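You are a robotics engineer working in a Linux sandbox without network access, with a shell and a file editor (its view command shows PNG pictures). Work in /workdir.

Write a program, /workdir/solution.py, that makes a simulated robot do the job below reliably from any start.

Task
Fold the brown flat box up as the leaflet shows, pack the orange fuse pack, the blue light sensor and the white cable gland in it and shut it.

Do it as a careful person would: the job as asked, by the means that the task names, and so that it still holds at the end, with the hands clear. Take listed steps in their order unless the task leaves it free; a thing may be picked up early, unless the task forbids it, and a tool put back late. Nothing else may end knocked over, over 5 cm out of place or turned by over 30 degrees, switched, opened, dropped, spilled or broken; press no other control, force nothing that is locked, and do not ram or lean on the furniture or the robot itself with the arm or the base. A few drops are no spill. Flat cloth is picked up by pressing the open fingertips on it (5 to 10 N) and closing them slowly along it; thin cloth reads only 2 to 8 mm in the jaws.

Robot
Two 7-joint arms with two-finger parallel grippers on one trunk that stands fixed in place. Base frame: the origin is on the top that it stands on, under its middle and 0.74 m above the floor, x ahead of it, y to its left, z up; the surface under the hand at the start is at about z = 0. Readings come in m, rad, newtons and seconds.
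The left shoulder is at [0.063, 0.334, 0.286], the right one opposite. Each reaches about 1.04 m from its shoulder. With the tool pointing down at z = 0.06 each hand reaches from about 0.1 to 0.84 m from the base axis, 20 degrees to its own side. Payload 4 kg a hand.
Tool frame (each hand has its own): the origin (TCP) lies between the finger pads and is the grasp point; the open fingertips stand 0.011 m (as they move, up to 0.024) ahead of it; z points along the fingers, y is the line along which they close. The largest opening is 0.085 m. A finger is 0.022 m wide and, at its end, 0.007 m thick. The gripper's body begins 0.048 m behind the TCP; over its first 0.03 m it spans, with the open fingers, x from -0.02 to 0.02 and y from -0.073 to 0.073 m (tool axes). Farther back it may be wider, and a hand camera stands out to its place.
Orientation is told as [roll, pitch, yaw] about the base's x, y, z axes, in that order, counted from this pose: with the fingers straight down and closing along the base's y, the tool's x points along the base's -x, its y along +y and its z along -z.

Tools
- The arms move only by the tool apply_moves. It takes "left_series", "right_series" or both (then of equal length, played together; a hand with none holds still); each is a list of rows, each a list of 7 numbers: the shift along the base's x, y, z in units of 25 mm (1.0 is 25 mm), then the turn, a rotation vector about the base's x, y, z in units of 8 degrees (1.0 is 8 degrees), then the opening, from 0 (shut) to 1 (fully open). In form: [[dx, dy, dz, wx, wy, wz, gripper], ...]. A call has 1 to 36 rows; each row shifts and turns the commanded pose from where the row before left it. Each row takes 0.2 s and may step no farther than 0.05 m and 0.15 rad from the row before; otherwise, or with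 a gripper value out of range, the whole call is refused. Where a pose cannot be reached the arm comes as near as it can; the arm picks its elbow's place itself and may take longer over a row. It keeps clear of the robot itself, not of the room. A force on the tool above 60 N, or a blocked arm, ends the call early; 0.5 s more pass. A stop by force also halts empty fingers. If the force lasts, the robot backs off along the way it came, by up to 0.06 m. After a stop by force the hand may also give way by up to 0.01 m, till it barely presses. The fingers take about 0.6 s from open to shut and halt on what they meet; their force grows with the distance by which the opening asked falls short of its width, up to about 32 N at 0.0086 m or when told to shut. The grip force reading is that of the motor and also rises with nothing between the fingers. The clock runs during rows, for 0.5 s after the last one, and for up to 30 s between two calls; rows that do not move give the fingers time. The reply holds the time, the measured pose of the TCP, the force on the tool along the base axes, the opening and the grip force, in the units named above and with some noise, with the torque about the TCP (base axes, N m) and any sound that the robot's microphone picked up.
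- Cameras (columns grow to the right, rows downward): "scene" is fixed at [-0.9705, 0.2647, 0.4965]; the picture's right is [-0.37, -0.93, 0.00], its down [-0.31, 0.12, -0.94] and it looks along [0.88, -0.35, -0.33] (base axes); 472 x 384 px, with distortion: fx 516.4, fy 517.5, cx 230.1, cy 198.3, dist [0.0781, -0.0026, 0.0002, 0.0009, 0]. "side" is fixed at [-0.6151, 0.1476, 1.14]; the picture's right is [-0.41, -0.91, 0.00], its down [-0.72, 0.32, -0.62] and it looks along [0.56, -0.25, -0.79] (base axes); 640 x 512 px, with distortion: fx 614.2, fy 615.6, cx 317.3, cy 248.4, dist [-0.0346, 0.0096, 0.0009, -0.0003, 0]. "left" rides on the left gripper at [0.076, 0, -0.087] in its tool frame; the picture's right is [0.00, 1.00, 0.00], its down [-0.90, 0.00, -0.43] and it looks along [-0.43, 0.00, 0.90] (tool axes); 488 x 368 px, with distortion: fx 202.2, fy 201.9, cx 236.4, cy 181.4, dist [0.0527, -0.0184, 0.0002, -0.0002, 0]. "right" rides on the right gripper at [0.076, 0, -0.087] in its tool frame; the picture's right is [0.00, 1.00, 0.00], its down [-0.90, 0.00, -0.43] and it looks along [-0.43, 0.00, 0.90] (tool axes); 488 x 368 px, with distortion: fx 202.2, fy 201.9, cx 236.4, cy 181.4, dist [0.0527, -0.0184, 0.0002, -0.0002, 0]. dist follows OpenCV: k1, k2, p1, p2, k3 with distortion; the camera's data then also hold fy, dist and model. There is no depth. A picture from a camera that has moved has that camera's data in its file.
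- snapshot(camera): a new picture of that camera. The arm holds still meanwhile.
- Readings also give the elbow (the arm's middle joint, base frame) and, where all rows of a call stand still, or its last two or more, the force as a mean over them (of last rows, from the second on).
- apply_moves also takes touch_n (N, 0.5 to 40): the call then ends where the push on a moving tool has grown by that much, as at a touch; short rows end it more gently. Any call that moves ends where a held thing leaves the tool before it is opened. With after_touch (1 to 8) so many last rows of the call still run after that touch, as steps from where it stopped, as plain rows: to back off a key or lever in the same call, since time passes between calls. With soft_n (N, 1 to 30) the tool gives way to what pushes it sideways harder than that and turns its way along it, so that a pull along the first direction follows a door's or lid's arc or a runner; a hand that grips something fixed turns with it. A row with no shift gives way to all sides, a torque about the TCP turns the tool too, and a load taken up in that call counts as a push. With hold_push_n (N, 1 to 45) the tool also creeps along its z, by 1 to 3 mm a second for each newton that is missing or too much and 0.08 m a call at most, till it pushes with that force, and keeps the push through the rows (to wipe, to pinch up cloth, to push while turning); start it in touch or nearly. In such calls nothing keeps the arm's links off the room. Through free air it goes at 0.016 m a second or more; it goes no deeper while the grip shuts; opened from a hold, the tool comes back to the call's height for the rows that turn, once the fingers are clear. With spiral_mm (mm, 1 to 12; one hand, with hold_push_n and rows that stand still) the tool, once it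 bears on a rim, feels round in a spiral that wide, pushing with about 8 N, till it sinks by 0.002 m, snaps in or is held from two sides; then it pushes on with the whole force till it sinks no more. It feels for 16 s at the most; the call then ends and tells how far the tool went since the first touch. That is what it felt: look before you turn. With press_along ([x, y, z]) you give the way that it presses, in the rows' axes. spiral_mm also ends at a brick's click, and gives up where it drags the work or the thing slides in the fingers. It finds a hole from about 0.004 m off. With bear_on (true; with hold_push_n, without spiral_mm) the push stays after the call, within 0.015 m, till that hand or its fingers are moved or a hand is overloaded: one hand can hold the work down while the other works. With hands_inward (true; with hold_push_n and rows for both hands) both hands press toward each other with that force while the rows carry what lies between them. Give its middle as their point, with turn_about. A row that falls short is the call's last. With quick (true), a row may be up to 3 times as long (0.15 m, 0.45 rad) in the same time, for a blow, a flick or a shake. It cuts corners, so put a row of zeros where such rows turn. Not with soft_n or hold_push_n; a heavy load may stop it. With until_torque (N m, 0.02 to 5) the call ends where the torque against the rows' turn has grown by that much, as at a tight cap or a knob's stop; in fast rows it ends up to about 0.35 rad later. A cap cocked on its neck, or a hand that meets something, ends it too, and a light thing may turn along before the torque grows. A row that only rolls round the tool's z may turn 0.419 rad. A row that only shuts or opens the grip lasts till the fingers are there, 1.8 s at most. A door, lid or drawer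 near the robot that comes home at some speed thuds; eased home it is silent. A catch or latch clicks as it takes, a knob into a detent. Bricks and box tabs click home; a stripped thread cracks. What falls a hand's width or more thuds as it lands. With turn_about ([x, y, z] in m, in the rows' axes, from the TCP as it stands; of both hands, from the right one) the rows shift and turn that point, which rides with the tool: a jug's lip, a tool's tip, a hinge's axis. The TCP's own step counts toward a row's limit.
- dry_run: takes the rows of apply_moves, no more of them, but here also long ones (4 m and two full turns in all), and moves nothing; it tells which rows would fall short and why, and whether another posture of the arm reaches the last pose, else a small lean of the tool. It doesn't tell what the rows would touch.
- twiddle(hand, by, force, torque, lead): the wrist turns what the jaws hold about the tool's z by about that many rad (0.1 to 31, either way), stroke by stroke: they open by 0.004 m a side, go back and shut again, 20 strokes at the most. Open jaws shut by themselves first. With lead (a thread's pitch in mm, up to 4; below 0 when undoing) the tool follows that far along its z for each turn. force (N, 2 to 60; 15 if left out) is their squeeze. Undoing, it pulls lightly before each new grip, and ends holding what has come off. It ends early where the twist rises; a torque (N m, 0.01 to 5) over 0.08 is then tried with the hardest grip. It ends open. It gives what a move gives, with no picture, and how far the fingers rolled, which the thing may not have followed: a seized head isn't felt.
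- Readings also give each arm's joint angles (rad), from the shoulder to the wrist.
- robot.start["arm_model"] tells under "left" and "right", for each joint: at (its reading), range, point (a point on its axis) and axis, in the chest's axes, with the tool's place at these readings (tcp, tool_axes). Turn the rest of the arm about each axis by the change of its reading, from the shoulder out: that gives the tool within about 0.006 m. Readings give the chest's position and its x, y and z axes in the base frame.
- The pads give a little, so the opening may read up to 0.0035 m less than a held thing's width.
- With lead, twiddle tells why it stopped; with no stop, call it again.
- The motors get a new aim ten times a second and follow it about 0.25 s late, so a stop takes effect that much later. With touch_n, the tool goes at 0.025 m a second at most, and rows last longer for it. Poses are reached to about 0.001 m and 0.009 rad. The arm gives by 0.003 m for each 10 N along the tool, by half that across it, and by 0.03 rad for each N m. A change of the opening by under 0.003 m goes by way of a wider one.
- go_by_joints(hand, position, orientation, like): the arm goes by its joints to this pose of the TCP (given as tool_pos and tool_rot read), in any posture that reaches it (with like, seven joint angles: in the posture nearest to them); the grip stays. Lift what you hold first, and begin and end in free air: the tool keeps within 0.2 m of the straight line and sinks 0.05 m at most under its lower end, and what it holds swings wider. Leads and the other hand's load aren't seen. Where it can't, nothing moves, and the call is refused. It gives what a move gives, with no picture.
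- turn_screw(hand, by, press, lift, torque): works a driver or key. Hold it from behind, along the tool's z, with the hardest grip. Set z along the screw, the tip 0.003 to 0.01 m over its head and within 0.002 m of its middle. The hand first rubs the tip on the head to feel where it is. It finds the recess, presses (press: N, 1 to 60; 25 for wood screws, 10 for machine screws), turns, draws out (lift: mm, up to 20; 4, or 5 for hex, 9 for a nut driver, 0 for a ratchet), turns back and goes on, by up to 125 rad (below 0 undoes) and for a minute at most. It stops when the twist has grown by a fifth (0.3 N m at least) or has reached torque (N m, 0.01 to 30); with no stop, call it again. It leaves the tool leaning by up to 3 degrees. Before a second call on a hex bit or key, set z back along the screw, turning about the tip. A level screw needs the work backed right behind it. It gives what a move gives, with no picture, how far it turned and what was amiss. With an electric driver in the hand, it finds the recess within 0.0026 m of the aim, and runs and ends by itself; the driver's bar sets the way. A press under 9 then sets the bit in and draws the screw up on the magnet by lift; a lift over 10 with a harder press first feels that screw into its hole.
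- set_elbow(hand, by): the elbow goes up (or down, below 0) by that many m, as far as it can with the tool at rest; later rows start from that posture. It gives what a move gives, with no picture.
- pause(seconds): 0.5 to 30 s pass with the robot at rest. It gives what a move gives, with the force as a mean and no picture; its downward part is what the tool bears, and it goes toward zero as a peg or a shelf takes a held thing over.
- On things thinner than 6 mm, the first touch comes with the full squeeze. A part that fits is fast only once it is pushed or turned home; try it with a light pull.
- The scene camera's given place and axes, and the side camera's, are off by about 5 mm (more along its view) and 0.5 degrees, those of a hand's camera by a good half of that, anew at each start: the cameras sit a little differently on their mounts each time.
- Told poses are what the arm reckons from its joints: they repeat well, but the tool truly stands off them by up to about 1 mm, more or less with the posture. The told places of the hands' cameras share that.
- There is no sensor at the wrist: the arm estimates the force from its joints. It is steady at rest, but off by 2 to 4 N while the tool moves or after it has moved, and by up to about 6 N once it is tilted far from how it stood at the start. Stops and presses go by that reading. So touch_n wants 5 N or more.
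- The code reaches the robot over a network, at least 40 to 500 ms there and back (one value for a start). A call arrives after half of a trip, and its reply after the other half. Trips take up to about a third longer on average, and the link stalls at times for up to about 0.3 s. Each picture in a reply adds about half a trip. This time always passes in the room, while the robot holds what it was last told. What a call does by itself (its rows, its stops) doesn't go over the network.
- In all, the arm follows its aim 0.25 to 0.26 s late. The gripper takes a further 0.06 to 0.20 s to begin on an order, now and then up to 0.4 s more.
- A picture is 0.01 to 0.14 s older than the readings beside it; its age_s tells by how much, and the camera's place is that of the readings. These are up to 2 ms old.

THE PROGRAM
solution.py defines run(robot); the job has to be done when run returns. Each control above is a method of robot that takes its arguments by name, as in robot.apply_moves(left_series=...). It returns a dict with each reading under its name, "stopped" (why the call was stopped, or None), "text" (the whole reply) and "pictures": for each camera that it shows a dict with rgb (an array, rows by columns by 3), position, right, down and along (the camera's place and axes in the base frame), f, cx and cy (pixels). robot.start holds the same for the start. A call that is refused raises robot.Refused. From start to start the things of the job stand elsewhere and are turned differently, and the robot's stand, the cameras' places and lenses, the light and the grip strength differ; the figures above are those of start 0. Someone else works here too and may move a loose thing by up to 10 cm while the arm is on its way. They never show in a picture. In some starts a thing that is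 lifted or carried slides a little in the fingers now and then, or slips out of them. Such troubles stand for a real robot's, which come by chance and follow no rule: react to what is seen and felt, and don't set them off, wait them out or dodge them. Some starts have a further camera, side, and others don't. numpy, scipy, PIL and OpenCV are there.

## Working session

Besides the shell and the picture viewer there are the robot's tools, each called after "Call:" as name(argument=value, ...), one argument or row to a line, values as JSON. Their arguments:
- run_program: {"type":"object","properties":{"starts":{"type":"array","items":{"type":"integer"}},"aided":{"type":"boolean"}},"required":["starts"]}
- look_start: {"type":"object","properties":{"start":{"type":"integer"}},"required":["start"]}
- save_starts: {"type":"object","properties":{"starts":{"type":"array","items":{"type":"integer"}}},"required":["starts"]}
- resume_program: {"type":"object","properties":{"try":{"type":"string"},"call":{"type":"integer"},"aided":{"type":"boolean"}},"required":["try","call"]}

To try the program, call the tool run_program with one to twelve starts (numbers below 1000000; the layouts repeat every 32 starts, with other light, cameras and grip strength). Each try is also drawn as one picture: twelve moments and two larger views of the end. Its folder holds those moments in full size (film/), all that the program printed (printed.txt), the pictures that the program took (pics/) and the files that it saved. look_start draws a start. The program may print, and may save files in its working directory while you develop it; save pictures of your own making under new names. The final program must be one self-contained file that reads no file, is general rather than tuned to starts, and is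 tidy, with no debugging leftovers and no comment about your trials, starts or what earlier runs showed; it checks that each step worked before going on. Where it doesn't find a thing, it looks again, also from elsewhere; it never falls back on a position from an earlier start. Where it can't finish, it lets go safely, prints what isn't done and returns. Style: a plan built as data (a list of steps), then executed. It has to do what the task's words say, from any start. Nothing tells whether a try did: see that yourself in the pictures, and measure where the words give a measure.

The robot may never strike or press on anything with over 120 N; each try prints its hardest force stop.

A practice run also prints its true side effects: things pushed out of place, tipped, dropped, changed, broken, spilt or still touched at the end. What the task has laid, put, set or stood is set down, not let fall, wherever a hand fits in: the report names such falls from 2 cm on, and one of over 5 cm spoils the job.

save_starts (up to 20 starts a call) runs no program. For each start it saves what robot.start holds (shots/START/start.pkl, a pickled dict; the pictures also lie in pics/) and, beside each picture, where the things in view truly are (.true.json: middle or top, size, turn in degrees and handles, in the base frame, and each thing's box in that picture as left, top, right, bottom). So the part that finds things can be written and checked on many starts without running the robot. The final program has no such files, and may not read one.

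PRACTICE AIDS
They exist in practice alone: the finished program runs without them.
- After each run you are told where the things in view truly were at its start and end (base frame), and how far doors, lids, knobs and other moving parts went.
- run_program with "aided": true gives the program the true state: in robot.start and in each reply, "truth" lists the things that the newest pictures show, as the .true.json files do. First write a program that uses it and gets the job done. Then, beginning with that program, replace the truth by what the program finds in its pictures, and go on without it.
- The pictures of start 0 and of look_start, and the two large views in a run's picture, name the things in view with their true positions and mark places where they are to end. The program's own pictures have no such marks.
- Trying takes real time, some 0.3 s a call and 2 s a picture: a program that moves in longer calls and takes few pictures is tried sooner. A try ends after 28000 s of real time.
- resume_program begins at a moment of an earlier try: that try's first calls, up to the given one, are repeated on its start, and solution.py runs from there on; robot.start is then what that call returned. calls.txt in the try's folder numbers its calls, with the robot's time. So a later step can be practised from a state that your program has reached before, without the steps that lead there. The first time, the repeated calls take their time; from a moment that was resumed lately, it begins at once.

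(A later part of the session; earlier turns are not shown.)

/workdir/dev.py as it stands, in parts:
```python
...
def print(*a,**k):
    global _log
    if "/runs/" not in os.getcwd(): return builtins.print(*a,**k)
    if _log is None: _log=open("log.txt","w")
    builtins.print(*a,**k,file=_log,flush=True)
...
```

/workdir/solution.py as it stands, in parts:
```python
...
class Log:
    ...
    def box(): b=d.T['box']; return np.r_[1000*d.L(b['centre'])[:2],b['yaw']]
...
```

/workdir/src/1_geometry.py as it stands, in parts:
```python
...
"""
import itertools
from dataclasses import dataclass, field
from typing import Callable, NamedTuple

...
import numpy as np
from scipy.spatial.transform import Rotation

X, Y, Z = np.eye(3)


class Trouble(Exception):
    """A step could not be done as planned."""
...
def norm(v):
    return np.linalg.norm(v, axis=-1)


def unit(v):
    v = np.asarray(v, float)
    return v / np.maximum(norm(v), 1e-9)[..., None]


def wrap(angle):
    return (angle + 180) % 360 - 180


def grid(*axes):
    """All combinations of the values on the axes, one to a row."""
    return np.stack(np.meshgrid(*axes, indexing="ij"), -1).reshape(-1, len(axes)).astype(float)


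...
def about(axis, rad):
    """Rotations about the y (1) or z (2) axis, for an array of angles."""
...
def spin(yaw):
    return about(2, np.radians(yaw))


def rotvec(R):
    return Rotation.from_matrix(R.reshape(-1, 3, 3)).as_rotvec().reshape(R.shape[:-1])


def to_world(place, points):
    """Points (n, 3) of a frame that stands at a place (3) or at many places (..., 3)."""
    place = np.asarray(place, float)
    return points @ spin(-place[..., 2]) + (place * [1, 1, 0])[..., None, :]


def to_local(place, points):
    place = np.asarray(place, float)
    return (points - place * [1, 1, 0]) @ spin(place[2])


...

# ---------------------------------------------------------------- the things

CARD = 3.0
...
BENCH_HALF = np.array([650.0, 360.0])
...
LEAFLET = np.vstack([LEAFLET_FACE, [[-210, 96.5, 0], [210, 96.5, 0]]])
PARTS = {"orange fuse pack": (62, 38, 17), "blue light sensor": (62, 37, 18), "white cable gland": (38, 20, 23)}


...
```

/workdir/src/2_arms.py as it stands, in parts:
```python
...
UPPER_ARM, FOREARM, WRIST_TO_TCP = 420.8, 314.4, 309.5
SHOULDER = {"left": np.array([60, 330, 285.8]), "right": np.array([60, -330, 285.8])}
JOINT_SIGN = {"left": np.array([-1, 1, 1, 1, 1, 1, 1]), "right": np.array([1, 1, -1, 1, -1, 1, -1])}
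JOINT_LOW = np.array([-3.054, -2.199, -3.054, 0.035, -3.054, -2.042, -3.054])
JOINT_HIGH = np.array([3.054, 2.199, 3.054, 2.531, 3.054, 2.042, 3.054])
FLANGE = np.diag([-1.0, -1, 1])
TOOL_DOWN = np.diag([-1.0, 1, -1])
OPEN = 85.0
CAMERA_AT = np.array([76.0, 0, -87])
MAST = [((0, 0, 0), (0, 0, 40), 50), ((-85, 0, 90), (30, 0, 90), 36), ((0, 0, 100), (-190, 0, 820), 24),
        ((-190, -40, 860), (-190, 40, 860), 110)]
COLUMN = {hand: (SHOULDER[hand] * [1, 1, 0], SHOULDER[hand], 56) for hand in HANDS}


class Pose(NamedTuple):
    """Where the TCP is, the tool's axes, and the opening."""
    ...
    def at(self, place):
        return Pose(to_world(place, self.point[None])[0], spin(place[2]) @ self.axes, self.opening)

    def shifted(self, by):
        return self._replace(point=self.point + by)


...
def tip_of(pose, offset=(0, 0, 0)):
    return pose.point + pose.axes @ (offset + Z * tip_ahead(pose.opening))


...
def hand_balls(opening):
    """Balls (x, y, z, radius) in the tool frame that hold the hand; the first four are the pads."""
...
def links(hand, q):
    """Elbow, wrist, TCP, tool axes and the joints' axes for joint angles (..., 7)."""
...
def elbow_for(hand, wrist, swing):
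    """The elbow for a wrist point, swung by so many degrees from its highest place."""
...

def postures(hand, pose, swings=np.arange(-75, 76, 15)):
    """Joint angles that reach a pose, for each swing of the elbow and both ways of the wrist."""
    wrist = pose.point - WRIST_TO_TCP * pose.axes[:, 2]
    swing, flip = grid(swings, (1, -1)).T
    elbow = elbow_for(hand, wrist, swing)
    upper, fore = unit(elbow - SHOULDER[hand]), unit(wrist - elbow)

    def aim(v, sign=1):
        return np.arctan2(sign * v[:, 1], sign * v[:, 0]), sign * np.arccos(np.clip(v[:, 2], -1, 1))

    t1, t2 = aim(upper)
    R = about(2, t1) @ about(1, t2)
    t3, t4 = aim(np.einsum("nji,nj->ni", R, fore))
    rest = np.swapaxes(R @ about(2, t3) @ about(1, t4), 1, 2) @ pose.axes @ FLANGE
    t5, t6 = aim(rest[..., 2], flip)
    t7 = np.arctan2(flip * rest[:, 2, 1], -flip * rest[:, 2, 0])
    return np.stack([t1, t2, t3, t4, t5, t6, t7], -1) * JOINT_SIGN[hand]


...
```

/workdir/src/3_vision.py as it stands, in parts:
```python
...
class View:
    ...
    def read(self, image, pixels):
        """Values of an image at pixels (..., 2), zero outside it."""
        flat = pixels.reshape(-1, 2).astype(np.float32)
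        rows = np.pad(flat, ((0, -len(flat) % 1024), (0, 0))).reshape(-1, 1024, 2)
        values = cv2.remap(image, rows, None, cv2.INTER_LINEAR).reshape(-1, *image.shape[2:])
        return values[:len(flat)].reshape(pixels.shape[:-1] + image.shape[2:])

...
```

View /workdir/pics/s.png

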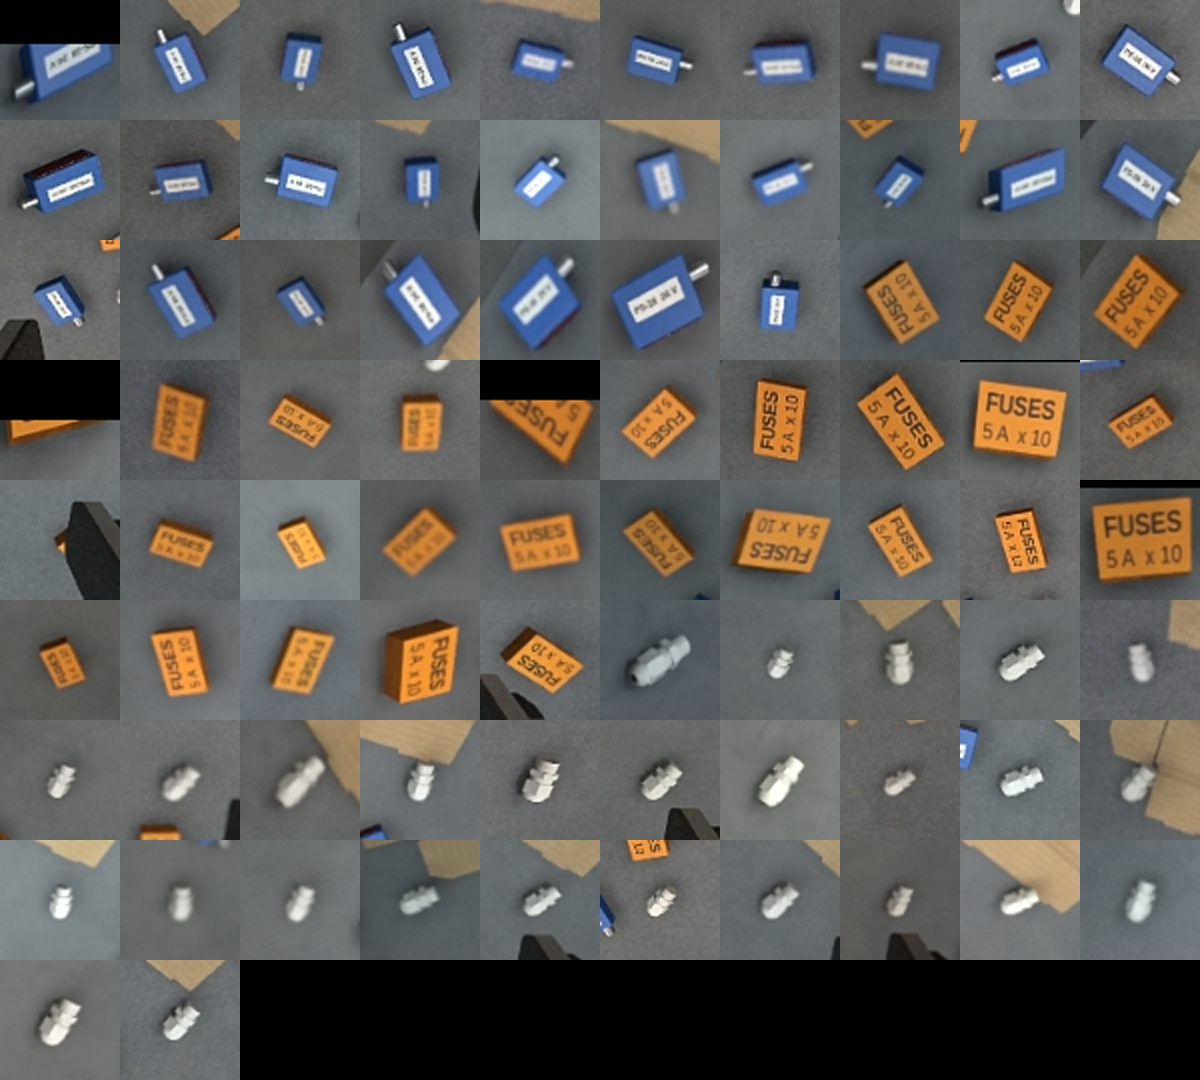

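```bash
cd /workdir && python3 - <<'E'
import re
p='src/2_arms.py'; s=open(p).read()
a=s.index('def postures('); 
s=s[:a]+'''def postures(hand, points, axes, swing, flip):
    """Joint angles that reach poses, each with its swing of the elbow and its way of bending the wrist."""
    wrist = points - WRIST_TO_TCP * axes[..., 2]
    elbow = elbow_for(hand, wrist, swing)

    def aim(v, sign=1):
        return np.arctan2(sign * v[:, 1], sign * v[:, 0]), sign * np.arccos(np.clip(v[:, 2], -1, 1))

    t1, t2 = aim(unit(elbow - SHOULDER[hand]))
    R = about(2, t1) @ about(1, t2)
    t3, t4 = aim(np.einsum("nji,nj->ni", R, unit(wrist - elbow)))
    rest = flipped(R @ about(2, t3) @ about(1, t4)) @ axes @ FLANGE
    t5, t6 = aim(rest[..., 2], flip)
    t7 = np.arctan2(flip * rest[:, 2, 1], -flip * rest[:, 2, 0])
    return np.stack([t1, t2, t3, t4, t5, t6, t7], -1) * JOINT_SIGN[hand]


def follow(hand, q, points, axes, share):
    """Joint angles after a share of the way to poses; the arm turns its joints as little as it can."""
    elbow, wrist, tcp, now, spins = links(hand, q)
    pivots = np.stack([np.broadcast_to(SHOULDER[hand], elbow.shape)] * 3 + [elbow] + [wrist] * 3, -2)
    effect = np.concatenate([np.cross(spins, tcp[..., None, :] - pivots) / 1000, spins], -1)
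    miss = np.concatenate([(points - tcp) / 1000, rotvec(axes @ flipped(now))], -1)
    return q + share * (effect @ np.linalg.solve(flipped(effect) @ effect + 1e-5 * np.eye(6), miss[..., None]))[..., 0]


def arm_balls(hand, elbow, wrist):
    """Balls along the upper arm (the first four) and the forearm."""
    upper = SHOULDER[hand] + (elbow - SHOULDER[hand])[..., None, :] * np.linspace(0.4, 1, 4)[:, None]
    fore = elbow[..., None, :] + (wrist - elbow)[..., None, :] * np.linspace(0.25, 1, 4)[:, None]
    return np.concatenate([upper, fore], -2), np.array([48, 46, 54, 60, 50, 44, 48, 54.0])


def body_balls(hand, q, opening):
    """The balls that hold the hand and the arm, for joint angles (..., 7)."""
    elbow, wrist, tcp, axes, _ = links(hand, q)
    balls = hand_balls(opening)
    centres, radii = arm_balls(hand, elbow, wrist)
    palm = tcp[..., None, :] + balls[:, :3] @ flipped(axes)
    return Balls(np.concatenate([palm, centres], -2), np.r_[balls[:, 3], radii])
'''
s=s.replace('''MAST = [((0, 0, 0), (0, 0, 40), 50), ((-85, 0, 90), (30, 0, 90), 36), ((0, 0, 100), (-190, 0, 820), 24),
        ((-190, -40, 860), (-190, 40, 860), 110)]
COLUMN = {hand: (SHOULDER[hand] * [1, 1, 0], SHOULDER[hand], 56) for hand in HANDS}
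''','''POSTS = [(np.array(a, float), np.array(b, float), radius) for a, b, radius in [
    ((0, 0, 0), (0, 0, 40), 50), ((-85, 0, 90), (30, 0, 90), 36), ((0, 0, 100), (-190, 0, 820), 24),
    ((-190, -40, 860), (-190, 40, 860), 110), *[(top * [1, 1, 0], top, 56) for top in SHOULDER.values()]]]
''')
open(p,'w').write(s)
p='src/1_geometry.py'; s=open(p).read()
s=s.replace('''def rotvec(R):''','''def flipped(R):
    return np.swapaxes(R, -1, -2)


def rotvec(R):''')
s=s.replace('''# ---------------------------------------------------------------- the things
''','''def between(start, end, share):
    """The place a share of the way from one place to another, turning the short way round."""
    return start + np.concatenate([(end - start)[..., :2], wrap(end - start)[..., 2:]], -1) * share


class Balls(NamedTuple):
    """Bodies made of balls: centres (..., n, 3) and radii (n)."""
    centres: np.ndarray
    radii: np.ndarray

    def gap(self, other):
        """The least gap between each of these bodies and one other body."""
        gaps = cdist(self.centres.reshape(-1, 3), other.centres) - other.radii
        return (gaps.min(1, initial=np.inf).reshape(self.centres.shape[:-1]) - self.radii).min(-1)


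def joined(bodies):
    return Balls(np.concatenate([b.centres for b in bodies], -2), np.concatenate([b.radii for b in bodies]))


def dots(points, radius=0.0):
    return Balls(np.reshape(points, (-1, 3)), np.full(np.size(points) // 3, radius))


# ---------------------------------------------------------------- the things
''')
s=s.replace('from scipy.spatial.transform import Rotation','from scipy.spatial import cKDTree\nfrom scipy.spatial.distance import cdist\nfrom scipy.spatial.transform import Rotation').replace('import itertools\n','import itertools\nimport re\n').replace('from dataclasses import dataclass, field\n','from functools import cache, partial\n')
s=s.replace('X, Y, Z = np.eye(3)\n','X, Y, Z = np.eye(3)\nORIGIN = np.zeros(3)\n')
s=s.replace('''PARTS = {"orange fuse pack": (62, 38, 17), "blue light sensor": (62, 37, 18), "white cable gland": (38, 20, 23)}
''','''

class Part(NamedTuple):
    """A thing to pack: its length, width and height as it lies, and its place in the box."""
    size: tuple
    slot: tuple


PARTS = {"orange fuse pack": Part((62, 38, 17), (-42, -2, 0)), "blue light sensor": Part((50, 36, 18), (42, -2, 0)),
         "white cable gland": Part((38, 21, 20), (0, 41, 90))}
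''')
open(p,'w').write(s)
E
cat > src/4_planner.py <<'E'


# ---------------------------------------------------------------- planning

class Room:
    """What stands round the arms: the robot's own posts, the leaflet, and the pegboard behind the bench."""
    WAYS = unit(np.vstack([grid((-1, 0, 1), (-1, 0, 1), (0,))[[0, 1, 2, 3, 5, 6, 7, 8]], Z,
                           [(x, y, z) for x in (-300, 0, 300) for y, z in ((-265, 152.5), (265, 40.5), (0, 300))]]))
    EXTENT = (LEAFLET @ WAYS.T).max(0)

    def __init__(self):
        self.leaflet = self.bench = None
        self.doubt = 40.0

    def to_posts(self, points):
        gaps = []
        for start, end, radius in POSTS:
            along = np.clip((points - start) @ (end - start) / norm(end - start) ** 2, 0, 1)
            gaps.append(norm(points - start - along[..., None] * (end - start)) - radius)
        return np.minimum.reduce(gaps)

    def to_furniture(self, points):
        gaps = np.full(points.shape[:-1], 999.0)
        if self.leaflet is not None:
            gaps = (to_local(self.leaflet, points) @ self.WAYS.T - self.EXTENT).max(-1)
        if self.bench is not None:
            gaps = np.minimum(gaps, BENCH_HALF[1] + 10 - to_local(self.bench, points)[..., 1])
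        return gaps - self.doubt

    def gap(self, balls):
        return (np.minimum(self.to_posts(balls.centres) - 6, self.to_furniture(balls.centres)) - balls.radii).min(-1)

    def inside(self, points):
        """How far points are within the edges of the bench."""
        return (BENCH_HALF - np.abs(to_local(self.bench, points)[..., :2])).min(-1)

    def ease(self, hand, q, opening):
        """How far postures are from all limits and obstacles: 0 at one, 1 or more when well clear."""
        balls = body_balls(hand, q, opening)
        own = norm(balls.centres[..., :-10, None, :] - balls.centres[..., None, -8:-5, :]) - balls.radii[:-10, None]
        return np.minimum.reduce([
            (np.minimum(q - JOINT_LOW, JOINT_HIGH - q).min(-1) - 0.05) / 0.25, (q[..., 3] - 0.3) / 0.5,
            (np.abs(q[..., 5]) - 0.1) / 0.25, self.gap(balls) / 35, (own.min((-1, -2)) - 60) / 35])

    def rough_ease(self, role, hand, places):
        """A quick guess at the ease of each of a role's styles (columns) at many places (rows)."""
        wrists = to_world(places, role.wrists.reshape(-1, 3)).reshape(len(places), *role.wrists.shape)
        reach = norm(wrists - SHOULDER[hand])
        bend = np.arccos(np.clip((reach ** 2 - UPPER_ARM ** 2 - FOREARM ** 2) / (2 * UPPER_ARM * FOREARM), -1, 1))
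        ease = np.minimum((JOINT_HIGH[3] - 0.05 - bend) / 0.25, (bend - 0.3) / 0.5).min(-1)
        i, j = np.nonzero(ease > 0)
        if len(i):
            wrists, ahead = wrists[i, j], role.axes[j, :, :, 2] @ spin(-places[i, 2])
            arms = []
            for swing in (-50, 0, 50):
                elbows = elbow_for(hand, wrists, swing)
                bend = np.arccos(np.clip((unit(wrists - elbows) * ahead).sum(-1), -1, 1))
                centres, radii = arm_balls(hand, elbows, wrists)
                gap = self.gap(Balls(centres[..., 3::2, :], radii[3::2]))
                arms.append(np.minimum((JOINT_HIGH[5] - 0.05 - bend) / 0.25, gap / 35).min(-1))
            palms = Balls(to_world(places[i], role.bulk.centres[j]), role.bulk.radii)
            ease[i, j] = np.minimum.reduce([ease[i, j], np.max(arms, 0), self.gap(palms) / 35])
        return np.minimum(ease, 1)


class Style(NamedTuple):
    """One way of holding the hand for a motion: gives the pose for the motion's coordinates."""
    pose: Callable
    cost: float = 0.0


class Role:
    """A hand's share of a step: the styles that keep it off the card and the bench, tried at key coordinates."""

    def __init__(self, styles, keys, card=(), touching=6):
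        self.keys, card = keys, dots(card)
        kept = []
        for style in styles:
            poses = [style.pose(*key) for key in keys]
            balls = [hand_balls(pose.opening) for pose in poses]
            palms = np.array([pose.point + b[:, :3] @ pose.axes.T for pose, b in zip(poses, balls)])
            radii = balls[0][:, 3]
            if (Balls(palms[:, touching:], radii[touching:]).gap(card).min() > -1
                    and (palms[:, 6:, 2] - radii[6:]).min() > 2):
                kept.append((style, [p.point for p in poses], [p.axes for p in poses], palms))
        if not kept:
            raise Trouble("no room for the hand")
        self.styles, *arrays = zip(*kept)
        self.points, self.axes, palms = (np.array(column) for column in arrays)
        self.openings = [pose.opening for pose in poses]
        self.costs = np.array([style.cost for style in self.styles])
        self.wrists = self.points - WRIST_TO_TCP * self.axes[..., 2]
        self.palms = Balls(palms.reshape(len(kept), -1, 3), np.tile(radii, len(keys)))
        big = np.tile(np.isin(np.arange(len(radii)), (0, 8, 9, 13, 15, 18, 20)), len(keys))
        self.bulk = Balls(self.palms.centres[:, big], self.palms.radii[big])


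@cache
def hands_ease(first, second):
    """For each pair of two roles' styles, how well the hands keep clear of each other."""
    return np.array([(second.bulk.gap(Balls(centres, first.bulk.radii)) - 4) / 30 for centres in first.bulk.centres])


class Trial(NamedTuple):
    """A role played by one hand in one style, from the posture q on."""
    hand: str
    role: Role
    style: Style
    q: np.ndarray
    swept: Balls
    ease: float
    cost: float


class Choice(NamedTuple):
    trials: tuple
    ease: float
    worth: float


def trials(room, role, hand, place, q_now, loose):
    """The best ways for a hand to play a role, found by following the arm through the keys."""
    rough = room.rough_ease(role, hand, place[None])[0]
    best = [i for i in np.argsort(role.costs - rough) if rough[i] > 0][:48]
    if not best:
        return []
    way, swing, flip = grid(best, np.arange(-75, 76, 25), (1, -1)).T
    way = way.astype(int)
    points, axes = to_world(place, role.points)[way], spin(place[2]) @ role.axes[way]
    first = q = postures(hand, points[:, 0], axes[:, 0], swing, flip)
    ease, swept = np.ones(len(q)), []
    cost = role.costs[way] + np.abs(swing) / 600 + norm(q - q_now) / 60
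    for k, opening in enumerate(role.openings):
        for share in (1 / 4, 1 / 3, 1 / 2, 1, 1) if k else (0,):
            q = follow(hand, q, points[:, k], axes[:, k], share)
            ease = np.minimum(ease, room.ease(hand, q, opening))
        swept.append(body_balls(hand, q, opening))
        ok = ease > 0
        if not ok.any():
            return []
        way, first, q, ease, cost, points, axes = (a[ok] for a in (way, first, q, ease, cost, points, axes))
        swept = [Balls(balls.centres[ok], balls.radii) for balls in swept]
    swept = joined(swept)
    cost = cost + 0.3 * (swept.gap(loose) < 0)
    found = []
    for i in np.argsort(cost - ease):
        if sum(trial.style is role.styles[way[i]] for trial in found) < 4:
            found.append(Trial(hand, role, role.styles[way[i]], first[i], Balls(swept.centres[i], swept.radii),
                               ease[i], cost[i]))
    return found


def choose(room, roles, place, joints, loose, hands=HANDS):
    """The hands, styles and postures that play one or two roles best at a place, or None."""
    options = []
    for order in itertools.permutations(hands, len(roles)):
        columns = [trials(room, role, hand, place, joints[hand], loose) for role, hand in zip(roles, order)]
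        for team in itertools.product(*columns):
            ease = min(trial.ease for trial in team)
            options.append(Choice(team, ease, ease - sum(trial.cost for trial in team)))
    best = None
    for option in sorted(options, key=lambda option: -option.worth):
        if best and option.worth <= best.worth:
            break
        ease = option.ease
        if len(roles) == 2:
            a, b = option.trials
            if hands_ease(*roles)[a.role.styles.index(a.style), b.role.styles.index(b.style)] <= 0:
                continue
            ease = min(ease, (a.swept.gap(b.swept) - 4) / 30)
        if ease > 0 and (not best or option.worth - option.ease + ease > best.worth):
            best = Choice(option.trials, ease, option.worth - option.ease + ease)
    return best


def rough_worth(room, roles, places):
    """A quick guess at how well one or two roles can be played at many places; -inf where not at all."""
    best = np.full(len(places), -np.inf)
    for order in itertools.permutations(HANDS, len(roles)):
        rows, tables = np.arange(len(places)), []
        for role, hand in zip(roles, order):
            table = room.rough_ease(role, hand, places[rows]) if len(rows) else np.zeros((0, len(role.styles)))
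            ok = table.max(1) > 0
            rows, tables = rows[ok], [t[ok] for t in tables + [table]]
        ease, cost = tables[0], roles[0].costs
        if len(roles) == 2:
            ease = np.minimum(np.minimum(ease[:, :, None], tables[1][:, None]), hands_ease(*roles))
            cost = cost[:, None] + roles[1].costs
        worth = np.where(ease > 0, ease - cost, -np.inf).reshape(len(rows), cost.size).max(1)
        best[rows] = np.maximum(best[rows], worth)
    return best


class Airspace:
    """Where one arm may travel, among the room, the card and other bodies."""

    def __init__(self, room, hand, opening, card, bodies):
        self.room, self.hand, self.opening, self.bodies = room, hand, opening, bodies
        self.card = cKDTree(card)
        self.random = np.random.default_rng()

    def freedom(self, q):
        balls = body_balls(self.hand, q, self.opening)
        near = self.card.query(balls.centres, distance_upper_bound=100)[0]
        low = (np.minimum(near - 15, balls.centres[..., 2] - 45) - balls.radii).min(-1)
        return np.minimum.reduce([low, self.room.gap(balls) - 5, balls.gap(self.bodies) - 15])

    def postures_near(self, q):
        """Postures scattered round the given ones that are free, with the fingers pointing downward."""
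        q = q + self.random.normal(size=q.shape) * self.random.choice([0.12, 0.25, 0.5, 0.9], (len(q), 1))
        _, _, tcp, axes, _ = links(self.hand, q)
        q = q[(axes[:, 2, 2] < -0.4) & (tcp[:, 2] < 650) & (self.room.ease(self.hand, q, self.opening) > 0)]
        return q[self.freedom(q) > 8] if len(q) else q

    def route(self, start, goal):
        """Postures that lead from one posture to another by straight joint moves, or None."""
        ends = np.array([start, goal])
        slack = self.freedom(ends) - 2

        def free(a, b):
            q = a[..., None, :] + (b - a)[..., None, :] * np.linspace(0, 1, 24)[:, None]
            return (self.freedom(q) > np.minimum(0, (slack + 25 * norm(q[..., None, :] - ends)).min(-1))).all(-1)

        if free(start, goal):
            return [goal]
        vias = self.postures_near(start + (goal - start) * self.random.uniform(-0.2, 1.2, (1200, 1)).clip(0, 1))[:200]
        if not len(vias):
            return None
        out, back = vias[free(start, vias)], vias[free(vias, goal)]
        length = norm(out - start)[:, None] + cdist(out, back) + norm(back - goal)
        for i, j in zip(*np.unravel_index(np.argsort(length, None)[:400], length.shape)):
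            if free(out[i], back[j]):
                return [out[i], goal] if (out[i] == back[j]).all() else [out[i], back[j], goal]
        return None

    def way_out(self, start, work):
        """A route to the nearest posture that is well clear of some work, or None."""
        q = self.postures_near(np.tile(start, (3000, 1)))
        q = q[body_balls(self.hand, q, self.opening).gap(work) > 45]
        routes = (self.route(start, goal) for goal in q[np.argsort(norm(q - start))[:5]])
        return next(filter(None, routes), None)
E
cat > src/5_robot.py <<'E'


# ---------------------------------------------------------------- driving the robot

class Arms:
    """The calls that move the arms, with a record of where each hand is told to be."""

    def __init__(self, robot):
        self.robot, self.readings = robot, robot.start
        self.aim = {hand: self.pose(hand) for hand in HANDS}
        self.carrying = False
        self.clicks = 0

    def pose(self, hand):
        axes = Rotation.from_euler("xyz", self.readings[f"{hand}_tool_rot"]).as_matrix() @ TOOL_DOWN
        return Pose(1000 * np.array(self.readings[f"{hand}_tool_pos"]), axes,
                    min(OPEN, 1000 * self.readings[f"{hand}_gripper_width"]))

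    def force(self, hand):
        return np.array(self.readings[f"{hand}_wrist_force"])

    def joints(self):
        return {hand: np.array(self.readings[f"{hand}_joint angles"]) for hand in HANDS}

    def balls(self, hand):
        return body_balls(hand, self.joints()[hand], self.pose(hand).opening)

    def call(self, control, **arguments):
        try:
            self.readings = getattr(self.robot, control)(**arguments)
        except self.robot.Refused as refusal:
            raise Trouble(f"the robot refused: {refusal}") from None
        self.clicks += self.readings["text"].count("click")
        stop = self.readings["stopped"] or ("out of reach" in self.readings["text"] and "a pose was out of reach")
        if stop:
            self.take_stock()
        return stop

    def take_stock(self):
        """Takes the hands to be told to be where they are."""
        self.aim = {hand: self.pose(hand)._replace(opening=self.aim[hand].opening) for hand in HANDS}

    def pause(self, seconds):
        self.call("pause", seconds=seconds)

    def move(self, paths, speed):
        """Takes hands through their poses, in step with each other, at so many mm a row."""
        ahead = [{**self.aim, **dict(zip(paths, poses))} for poses in zip(*paths.values())]
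        restarts = 0
        while ahead:
            ahead = [row for a, b in zip([self.aim] + ahead, ahead) for row in self.split(a, b, speed)]
            rows = ahead[:36]
            series = {f"{hand}_series": [self.row(a[hand], b[hand]) for a, b in zip([self.aim] + rows, rows)]
                      for hand in HANDS if hand in paths or restarts}
            stop = self.call("apply_moves", **series)
            if not stop:
                self.aim, ahead = rows[-1], ahead[36:]
            elif "left the tool" in stop and not self.carrying and restarts < 6:
                ahead, restarts = ahead[int(re.search(r"row (\d+)", stop)[1]) - 1:], restarts + 1
            else:
                raise Trouble(stop)

    @staticmethod
    def split(start, end, speed):
        turns = {hand: rotvec(end[hand].axes @ start[hand].axes.T) for hand in HANDS}
        count = int(np.ceil(max(1, *[max(norm(end[hand].point - start[hand].point) / speed, norm(turns[hand]) / 0.13)
                                     for hand in HANDS]) - 1e-6))
        return [{hand: Pose(start[hand].point + share * (end[hand].point - start[hand].point),
                            cv2.Rodrigues(share * turns[hand])[0] @ start[hand].axes,
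                            start[hand].opening + share * (end[hand].opening - start[hand].opening))
                 for hand in HANDS} for share in np.arange(1, count) / count] + [end]

    @staticmethod
    def row(start, end):
        return np.r_[(end.point - start.point) / 25, np.degrees(rotvec(end.axes @ start.axes.T)) / 8,
                     np.clip(end.opening / OPEN, 0, 1)].tolist()

    def travel(self, hand, route):
        """Goes by the joints from posture to posture, in hops that stay near their straight lines."""
        start, route = self.joints()[hand], list(route)
        while route:
            _, _, tcp, axes, _ = links(hand, np.linspace(start, route[0], 9))
            if norm(tcp - np.linspace(tcp[0], tcp[-1], 9)).max() > 120 or tcp[:, 2].min() < tcp[::8, 2].min() - 25:
                route.insert(0, (start + route[0]) / 2)
                continue
            start = route.pop(0)
            stop = self.call("go_by_joints", hand=hand, position=(tcp[-1] / 1000).tolist(), like=start.tolist(),
                             orientation=Rotation.from_matrix(axes[-1] @ TOOL_DOWN).as_euler("xyz").tolist())
            if stop:
                raise Trouble(stop)
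            self.aim = {**self.aim, hand: Pose(tcp[-1], axes[-1], self.aim[hand].opening)}

    def open_to(self, openings):
        paths = {hand: [self.aim[hand]._replace(opening=opening)] for hand, opening in openings.items()
                 if abs(opening - self.aim[hand].opening) > 0.5}
        if paths:
            self.move(paths, 10)

    def withdraw(self):
        """Lets go of whatever is held, down on what lies below, and lifts the hands straight up."""
        self.carrying = False
        for hand in HANDS:
            if tip_of(self.pose(hand))[2] < 100 or self.aim[hand].opening < self.pose(hand).opening - 3:
                try:
                    if self.aim[hand].opening < self.pose(hand).opening - 3:
                        self.open_to({hand: min(OPEN, self.pose(hand).opening + 16)})
                    self.move({hand: [self.aim[hand].shifted(Z * max(30, 125 - tip_of(self.aim[hand])[2]))]}, 10)
                except Trouble as trouble:
                    print(f"the {hand} hand could not rise freely: {trouble}")
        self.take_stock()


class Worker:
    """A hand at work in its chosen style, in a frame that stands at a place."""

    def __init__(self, arms, trial, place):
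        self.arms, self.hand, self.style, self.place = arms, trial.hand, trial.style, place
        self.hover = trial.role.keys[0]
        self.bias = ORIGIN

    def poses(self, path):
        return [self.style.pose(*coordinates).at(self.place) for coordinates in path]

    def go(self, *path, speed=6):
        self.arms.move({self.hand: self.poses(path)}, speed)

    def tare(self):
        self.bias = self.arms.force(self.hand)

    def force(self):
        return self.arms.force(self.hand) - self.bias

    def give(self):
        """How far the hand stands off from where it is told to be."""
        return self.arms.pose(self.hand).point - self.arms.aim[self.hand].point

    def way(self, start, end):
        """The direction from one set of coordinates to another."""
        a, b = self.poses([start, end])
        return unit(b.point - a.point)

    def press(self, newtons):
        """Bears straight down with a force; the hand has to be in touch or nearly."""
        for _ in range(7):
            force = self.force()
            miss = Z * newtons - force
            if miss[2] < 0.1 * newtons and np.abs(miss).max() < 4:
                return
            softness = np.clip(self.give()[2] / force[2], 0.3, 1.1) if force[2] > 5 else 0.35
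            step = -miss * [0.45, 0.45, softness]
            self.arms.move({self.hand: [self.arms.aim[self.hand].shifted(step * min(1, 14 / norm(step)))]}, 4)
        if self.force()[2] < 0.7 * newtons:
            raise Trouble("the hand finds nothing firm to press on")


def together(workers, paths, speed):
    workers[0].arms.move({worker.hand: worker.poses(path) for worker, path in zip(workers, paths)}, speed)
E
grep -n "def hold" -A6 stages.py | head; grep -h "right side\|RS=" runs/02[34]*/log.txt | head -5; grep -n "fw=" runs/02[4-9]*/log.txt | awk -F'fw=' '{print substr($1,1,60), $2}' | cut -c1-150 | tail -70
```

```text
29:def hold(d,h,p,u,F=16,tilt=30):
30-    u=np.array([*u,0.]);u/=np.linalg.norm(u)
31-    R=Rx(lean(-u,tilt),u)
32-    hw=[at(d,(*p,z),R) for z in (80,18,0)]
33-    enter(d,h,hw,0.05); d.path(h,hw[:2]); F0=d.force(h); d.path(h,hw[2:],v=0.005)
34-    press(d,h,(0,0,F),F0,n=3,tol=4)
35-def unhold(d,h):
#65 45 tip [  79.3 -116.2   14.1] e [ 0.  -0.2  0.1] F [-0.4 -0.7  1.7] o [ 4. -2. 12.] RS=79.3 RF=-0.6 box [ 49. -25.   2.] 46.0 0
#66 90 tip [ 57.4 -93.1  14.8] e [-0.1 -0.7  0.8] F [-2.7 -2.2  2.4] o [ 3. -2. 12.] RS=79.3 RF=-0.6 box [ 49. -25.   2.] 46.0 0
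#67 135 tip [ 65.2 -51.2  14. ] e [ 0.4 -0.2  0. ] F [-0.6 -2.   2.2] o [ 4. -2. 12.] RS=79.3 RF=-0.6 box [ 48. -24.   2.] 46.0 0
#68 wait 5 RS=79.3 RF=-0.6 box [ 48. -24.   2.] 46.0 0
#69 rel tip [  67.4 -108.2   90.2] e [ 0.1 -0.5  0.2] F [-0.2 -2.7  1.6] o [ 3. -2. 12.] RS=79.3 RF=-0.6 box [ 48. -24.   2.] 46.0 0
runs/026_start14/log.txt:10:#95 70 tip [ -1.8 -99.7  48.4] e 92.2 wt=-51.2 iw=-16.7 box [-1.  3.  1.] 41.0 0
runs/026_start14/log.txt:11:#96 92 tip [ -1.5 -87.5  49.3] e 104.4 wt=-59.4 iw=-17.6 box [-1.  3.  1.] 41.0 0
runs/026_start14/log.txt:12:#97 wait 5 LS=61.6 RS=62.1 LF=14 109.1 wt=-64.9 iw=-17.6 box [-1.  3.  1.] 41.0 0
runs/026_start14/log.txt:13:#99 rel tip [  -0.9 -189.7   91. 60.5 wt=-31.1 iw=-5.2 box [-1.  3.  1.] 41.0 0
runs/026_start14/log.txt:16:#104 in tip [   0.3 -125.4   47. 58.4 wt=-32.5 iw=-6.0 box [-0.  3.  1.] 41.0 0
runs/026_start14/log.txt:17:#105 in tip [   0.  -105.3   50. 67.3 wt=-30.9 iw=-5.6 box [-0.  3.  1.] 41.0 0
runs/026_start14/log.txt:18:#106 over tip [ -0.  -84.9  53.7 77.5 wt=-28.6 iw=-5.0 box [-0.  3.  1.] 41.0 0
runs/026_start14/log.txt:19:#107 over tip [ -0.  -69.7  55.8 85.0 wt=-27.3 iw=-4.4 box [-0.  3.  1.] 41.0 0
runs/026_start14/log.txt:20:#110 90 tip [ -0.  -61.4  44.4]  92.8 wt=-27.5 iw=-4.5 box [-0.  3.  1.] 41.0 0
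runs/026_start14/log.txt:21:#111 112 tip [  0.  -64.2  37.6] 98.3 wt=-30.7 iw=-5.2 box [-0.  3.  1.] 41.0 0
runs/026_start14/log.txt:22:#114 135 tip [  0.  -69.7  30.2] 105.1 wt=-40.5 iw=-7.9 box [-0.  3.  1.] 41.0 0
runs/026_start14/log.txt:23:#115 160 tip [ -0.1 -72.8  28.3] 107.1 wt=-37.3 iw=-8.5 box [-1.  2.  1.] 41.0 0
runs/026_start14/log.txt:24:#116 180 tip [  0.1 -81.9  33. ] 93.9 wt=-17.6 iw=-2.0 box [-1.  2.  1.] 41.0 0
runs/026_start14/log.txt:25:#117 pinch tip [ -0.  -80.9  33. 91.8 wt=-11.4 iw=0.0 box [-1.  2.  1.] 41.0 0
runs/026_start14/log.txt:26:#118 wait 2 LS=61.3 RS=65.6 LF=9 91.8 wt=-10.6 iw=0.1 box [-1.  2.  1.] 41.0 0
runs/026_start14/log.txt:27:#121 rel tip [ -0.3 -77.5  80.6] 90.3 wt=-9.9 iw=-2.4 box [-1.  2.  1.] 41.0 0
runs/027_start14/log.txt:1:#92 in tip [  -0.4 -156.4   24. ] 11.9 wt=24.0 iw=0.4 box [-0.  1.  1.] 41.0 0
runs/027_start14/log.txt:2:#93 (25, 28, 45) tip [  -0.2 -148 22.6 wt=27.8 iw=1.5 box [-0.  1.  1.] 41.0 0
runs/027_start14/log.txt:3:#94 (40, 32, 40) tip [  -1.  -133 34.6 wt=34.7 iw=3.8 box [-0.  1.  1.] 41.0 0
runs/027_start14/log.txt:4:#95 (55, 37, 32) tip [  -0.5 -113 49.5 wt=38.6 iw=5.6 box [-0.  1.  1.] 41.0 0
runs/027_start14/log.txt:5:#96 (70, 42, 24) tip [ -0.5 -91.4 66.8 wt=37.9 iw=5.7 box [-0.  1.  1.] 41.0 0
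runs/027_start14/log.txt:6:#97 (82, 46, 17) tip [  0.1 -74.6 80.3 wt=36.7 iw=5.3 box [-0.  1.  1.] 41.0 0
runs/027_start14/log.txt:7:#98 (92, 50, 10) tip [ -0.3 -60.5 91.6 wt=37.0 iw=5.2 box [-0.  1.  1.] 41.0 0
runs/027_start14/log.txt:8:#99 wait 5 LS=74.6 RS=80.5 LF=100 91.7 wt=37.0 iw=5.2 box [-0.  1.  1.] 41.0 0
runs/027_start14/log.txt:9:#101 rel tip [  -0.9 -189.9  111. 51.1 wt=25.2 iw=1.5 box [-0.  1.  1.] 41.0 0
runs/027_start14/log.txt:12:#106 (55, 28) tip [   0.5 -140.9 54.7 wt=25.2 iw=1.5 box [-0.  1.  1.] 41.0 0
runs/027_start14/log.txt:13:#107 (75, 40) tip [  -0.1 -101.1 78.0 wt=27.5 iw=1.6 box [-0.  1.  1.] 41.0 0
runs/027_start14/log.txt:14:#108 (88, 60) tip [ -0.5 -70.6   92.7 wt=40.2 iw=6.2 box [-0.  1.  1.] 41.0 0
runs/027_start14/log.txt:15:#111 90 tip [ -0.3 -61.4  50.5]  93.5 wt=61.3 iw=14.0 box [-0.  1.  1.] 41.0 0
runs/027_start14/log.txt:16:#112 112 tip [ -0.6 -58.9  47.9] 93.1 wt=44.8 iw=44.0 box [-0.  1.  1.] 41.0 0
runs/027_start14/log.txt:17:#115 135 tip [ -0.4 -59.   47.6] 92.5 wt=30.7 iw=65.4 box [-1.  1.  1.] 41.0 0
runs/027_start14/log.txt:19:#116 150 tip [ -0.4 -62.4  50.5] 92.2 wt=37.4 iw=59.4 box [-0.  1.  2.] 41.0 0
runs/027_start14/log.txt:21:#117 165 tip [ -0.1 -65.8  52. ] 91.7 wt=27.5 iw=73.9 box [-0.  1.  2.] 41.0 0
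runs/027_start14/log.txt:23:#118 180 tip [  0.1 -68.4  55. ] 91.2 wt=41.3 iw=58.5 box [-0.  3.  2.] 41.0 0
runs/027_start14/log.txt:25:#119 pinch tip [  0.2 -79.8  57. 80.7 wt=56.9 iw=42.4 box [0. 4. 2.] 41.0 0
runs/027_start14/log.txt:26:#120 wait 2 LS=83.5 RS=83.5 LF=8 80.5 wt=57.0 iw=44.2 box [0. 4. 2.] 41.0 0
runs/027_start14/log.txt:28:#123 rel tip [  0.1 -78.   75.9] 53.2 wt=38.3 iw=39.5 box [-1. 10.  2.] 41.0 0
runs/028_start14/log.txt:1:#104 (55, 28) tip [  -0.  -140.9  54.5 wt=25.2 iw=1.5 box [-0.  1.  1.] 41.0 0
runs/028_start14/log.txt:2:#105 (68, 42) tip [   0.5 -111.9  72.3 wt=26.3 iw=1.5 box [-0.  1.  1.] 41.0 0
runs/028_start14/log.txt:3:#106 (78, 62) tip [ -0.2 -85.5  6 88.7 wt=32.3 iw=3.3 box [-0.  1.  1.] 41.0 0
runs/028_start14/log.txt:4:#107 80 tip [ -0.1 -69.9  56.7] e 94.0 wt=47.0 iw=8.5 box [-0.  1.  1.] 41.0 0
runs/028_start14/log.txt:5:#108 95 tip [ -0.1 -68.   52.3] e 93.9 wt=59.5 iw=11.0 box [-0.  1.  1.] 41.0 0
runs/028_start14/log.txt:6:#109 110 tip [ -0.  -67.9  51.3]  93.6 wt=62.2 iw=15.0 box [-0.  1.  1.] 41.0 0
runs/028_start14/log.txt:7:#110 125 tip [ -0.1 -66.8  51.3]  93.2 wt=58.1 iw=25.5 box [-0.  1.  1.] 41.0 0
runs/029_start14/log.txt:1:#92 in tip [  -1.2 -165.7   31.6] 11.2 wt=24.0 iw=0.4 box [-0.  1.  1.] 41.0 0
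runs/029_start14/log.txt:2:#93 (25, 45, 35) tip [  -0.8 -145 26.8 wt=32.8 iw=3.4 box [-0.  1.  1.] 41.0 0
runs/029_start14/log.txt:3:#94 (35, 70, 20) tip [  -1.2 -118 38.7 wt=48.3 iw=8.9 box [-0.  1.  1.] 41.0 0
runs/029_start14/log.txt:4:#95 (38, 100, 5) tip [ -1.  -98.9 41.2 wt=76.2 iw=10.0 box [-0.  1.  1.] 41.0 0
runs/029_start14/log.txt:5:#96 (36, 120, 0) tip [ -1.  -93.3 37.0 wt=98.0 iw=10.0 box [-0.  1.  1.] 41.0 0
runs/029_start14/log.txt:6:#97 (32, 138, 0) tip [ -0.8 -93.1 31.3 wt=113.0 iw=8.2 box [-0.  1.  1.] 41.0 0
runs/029_start14/log.txt:7:#98 wait 5 LS=79.0 RS=85.6 LF=102 31.1 wt=113.6 iw=7.8 box [-0.  1.  1.] 41.0 0
runs/029_start14/log.txt:8:#100 rel tip [  -1.1 -180.9  109. 18.5 wt=65.5 iw=1.5 box [-0.  1.  1.] 41.0 0
runs/029_start14/log.txt:11:#105 low tip [ -0.1 -95.   31.5] 18.5 wt=65.5 iw=1.5 box [-0.  1.  1.] 41.0 0
runs/029_start14/log.txt:12:#106 25 tip [  0.3 -88.9  43.4]  26.3 wt=65.5 iw=1.5 box [-0.  1.  1.] 41.0 0
runs/029_start14/log.txt:13:#107 40 tip [  0.2 -82.4  53.1]  39.7 wt=65.4 iw=1.4 box [-0.  1.  1.] 41.0 0
runs/029_start14/log.txt:14:#108 55 tip [ -0.  -74.5  60.9]  52.2 wt=65.4 iw=1.4 box [-0.  1.  1.] 41.0 0
runs/029_start14/log.txt:15:#109 70 tip [  0.1 -64.6  66.8]  66.1 wt=65.4 iw=1.4 box [-0.  1.  1.] 41.0 0
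runs/029_start14/log.txt:16:#110 80 tip [  0.2 -57.5  69.2]  75.2 wt=65.4 iw=1.4 box [-0.  1.  1.] 41.0 0
runs/029_start14/log.txt:17:#111 86 tip [  0.  -52.2  70.5]  81.7 wt=62.9 iw=1.3 box [-0.  1.  1.] 41.0 0
runs/029_start14/log.txt:18:#114 70 tip [  0.4 -68.5  61. ]  75.2 wt=70.7 iw=1.7 box [-0.  1.  1.] 41.0 0
runs/029_start14/log.txt:19:#115 85 tip [  0.5 -66.1  56.2]  75.9 wt=77.6 iw=5.8 box [-0.  1.  1.] 41.0 0
runs/029_start14/log.txt:20:#116 100 tip [  0.3 -65.4  51.8] 75.1 wt=84.2 iw=9.2 box [-0.  1.  1.] 41.0 0
runs/029_start14/log.txt:21:#117 112 tip [  0.4 -67.7  48.6] 72.5 wt=90.4 iw=10.6 box [-0.  1.  1.] 41.0 0
runs/029_start14/log.txt:22:#118 125 tip [  0.3 -69.1  45.4] 71.1 wt=90.8 iw=17.7 box [-0.  1.  1.] 41.0 0
runs/029_start14/log.txt:23:#119 140 tip [  0.3 -65.1  29.9] 82.6 wt=9.1 iw=117.3 box [-0.  1.  1.] 41.0 0
runs/029_start14/log.txt:24:#120 160 tip [  0.4 -67.3  18.2] 90.5 wt=13.3 iw=129.0 box [-1.  1.  1.] 41.0 0
runs/029_start14/log.txt:26:#121 180 tip [ -0.2 -79.9  16.1] 90.6 wt=49.4 iw=124.2 box [-2.  1.  5.] 41.0 3
runs/029_start14/log.txt:27:#122 pinch tip [ -0.6 -76.   14. 90.5 wt=59.5 iw=119.9 box [-1.  2.  3.] 41.0 1
runs/029_start14/log.txt:28:#123 wait 2 LS=87.8 RS=87.8 LF=9 90.5 wt=60.2 iw=119.3 box [-1.  2.  3.] 41.0 1
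runs/029_start14/log.txt:29:#126 rel tip [  0.4 -73.2  80.9] 51.6 wt=42.3 iw=67.7 box [-1.  2.  1.] 41.0 0
```

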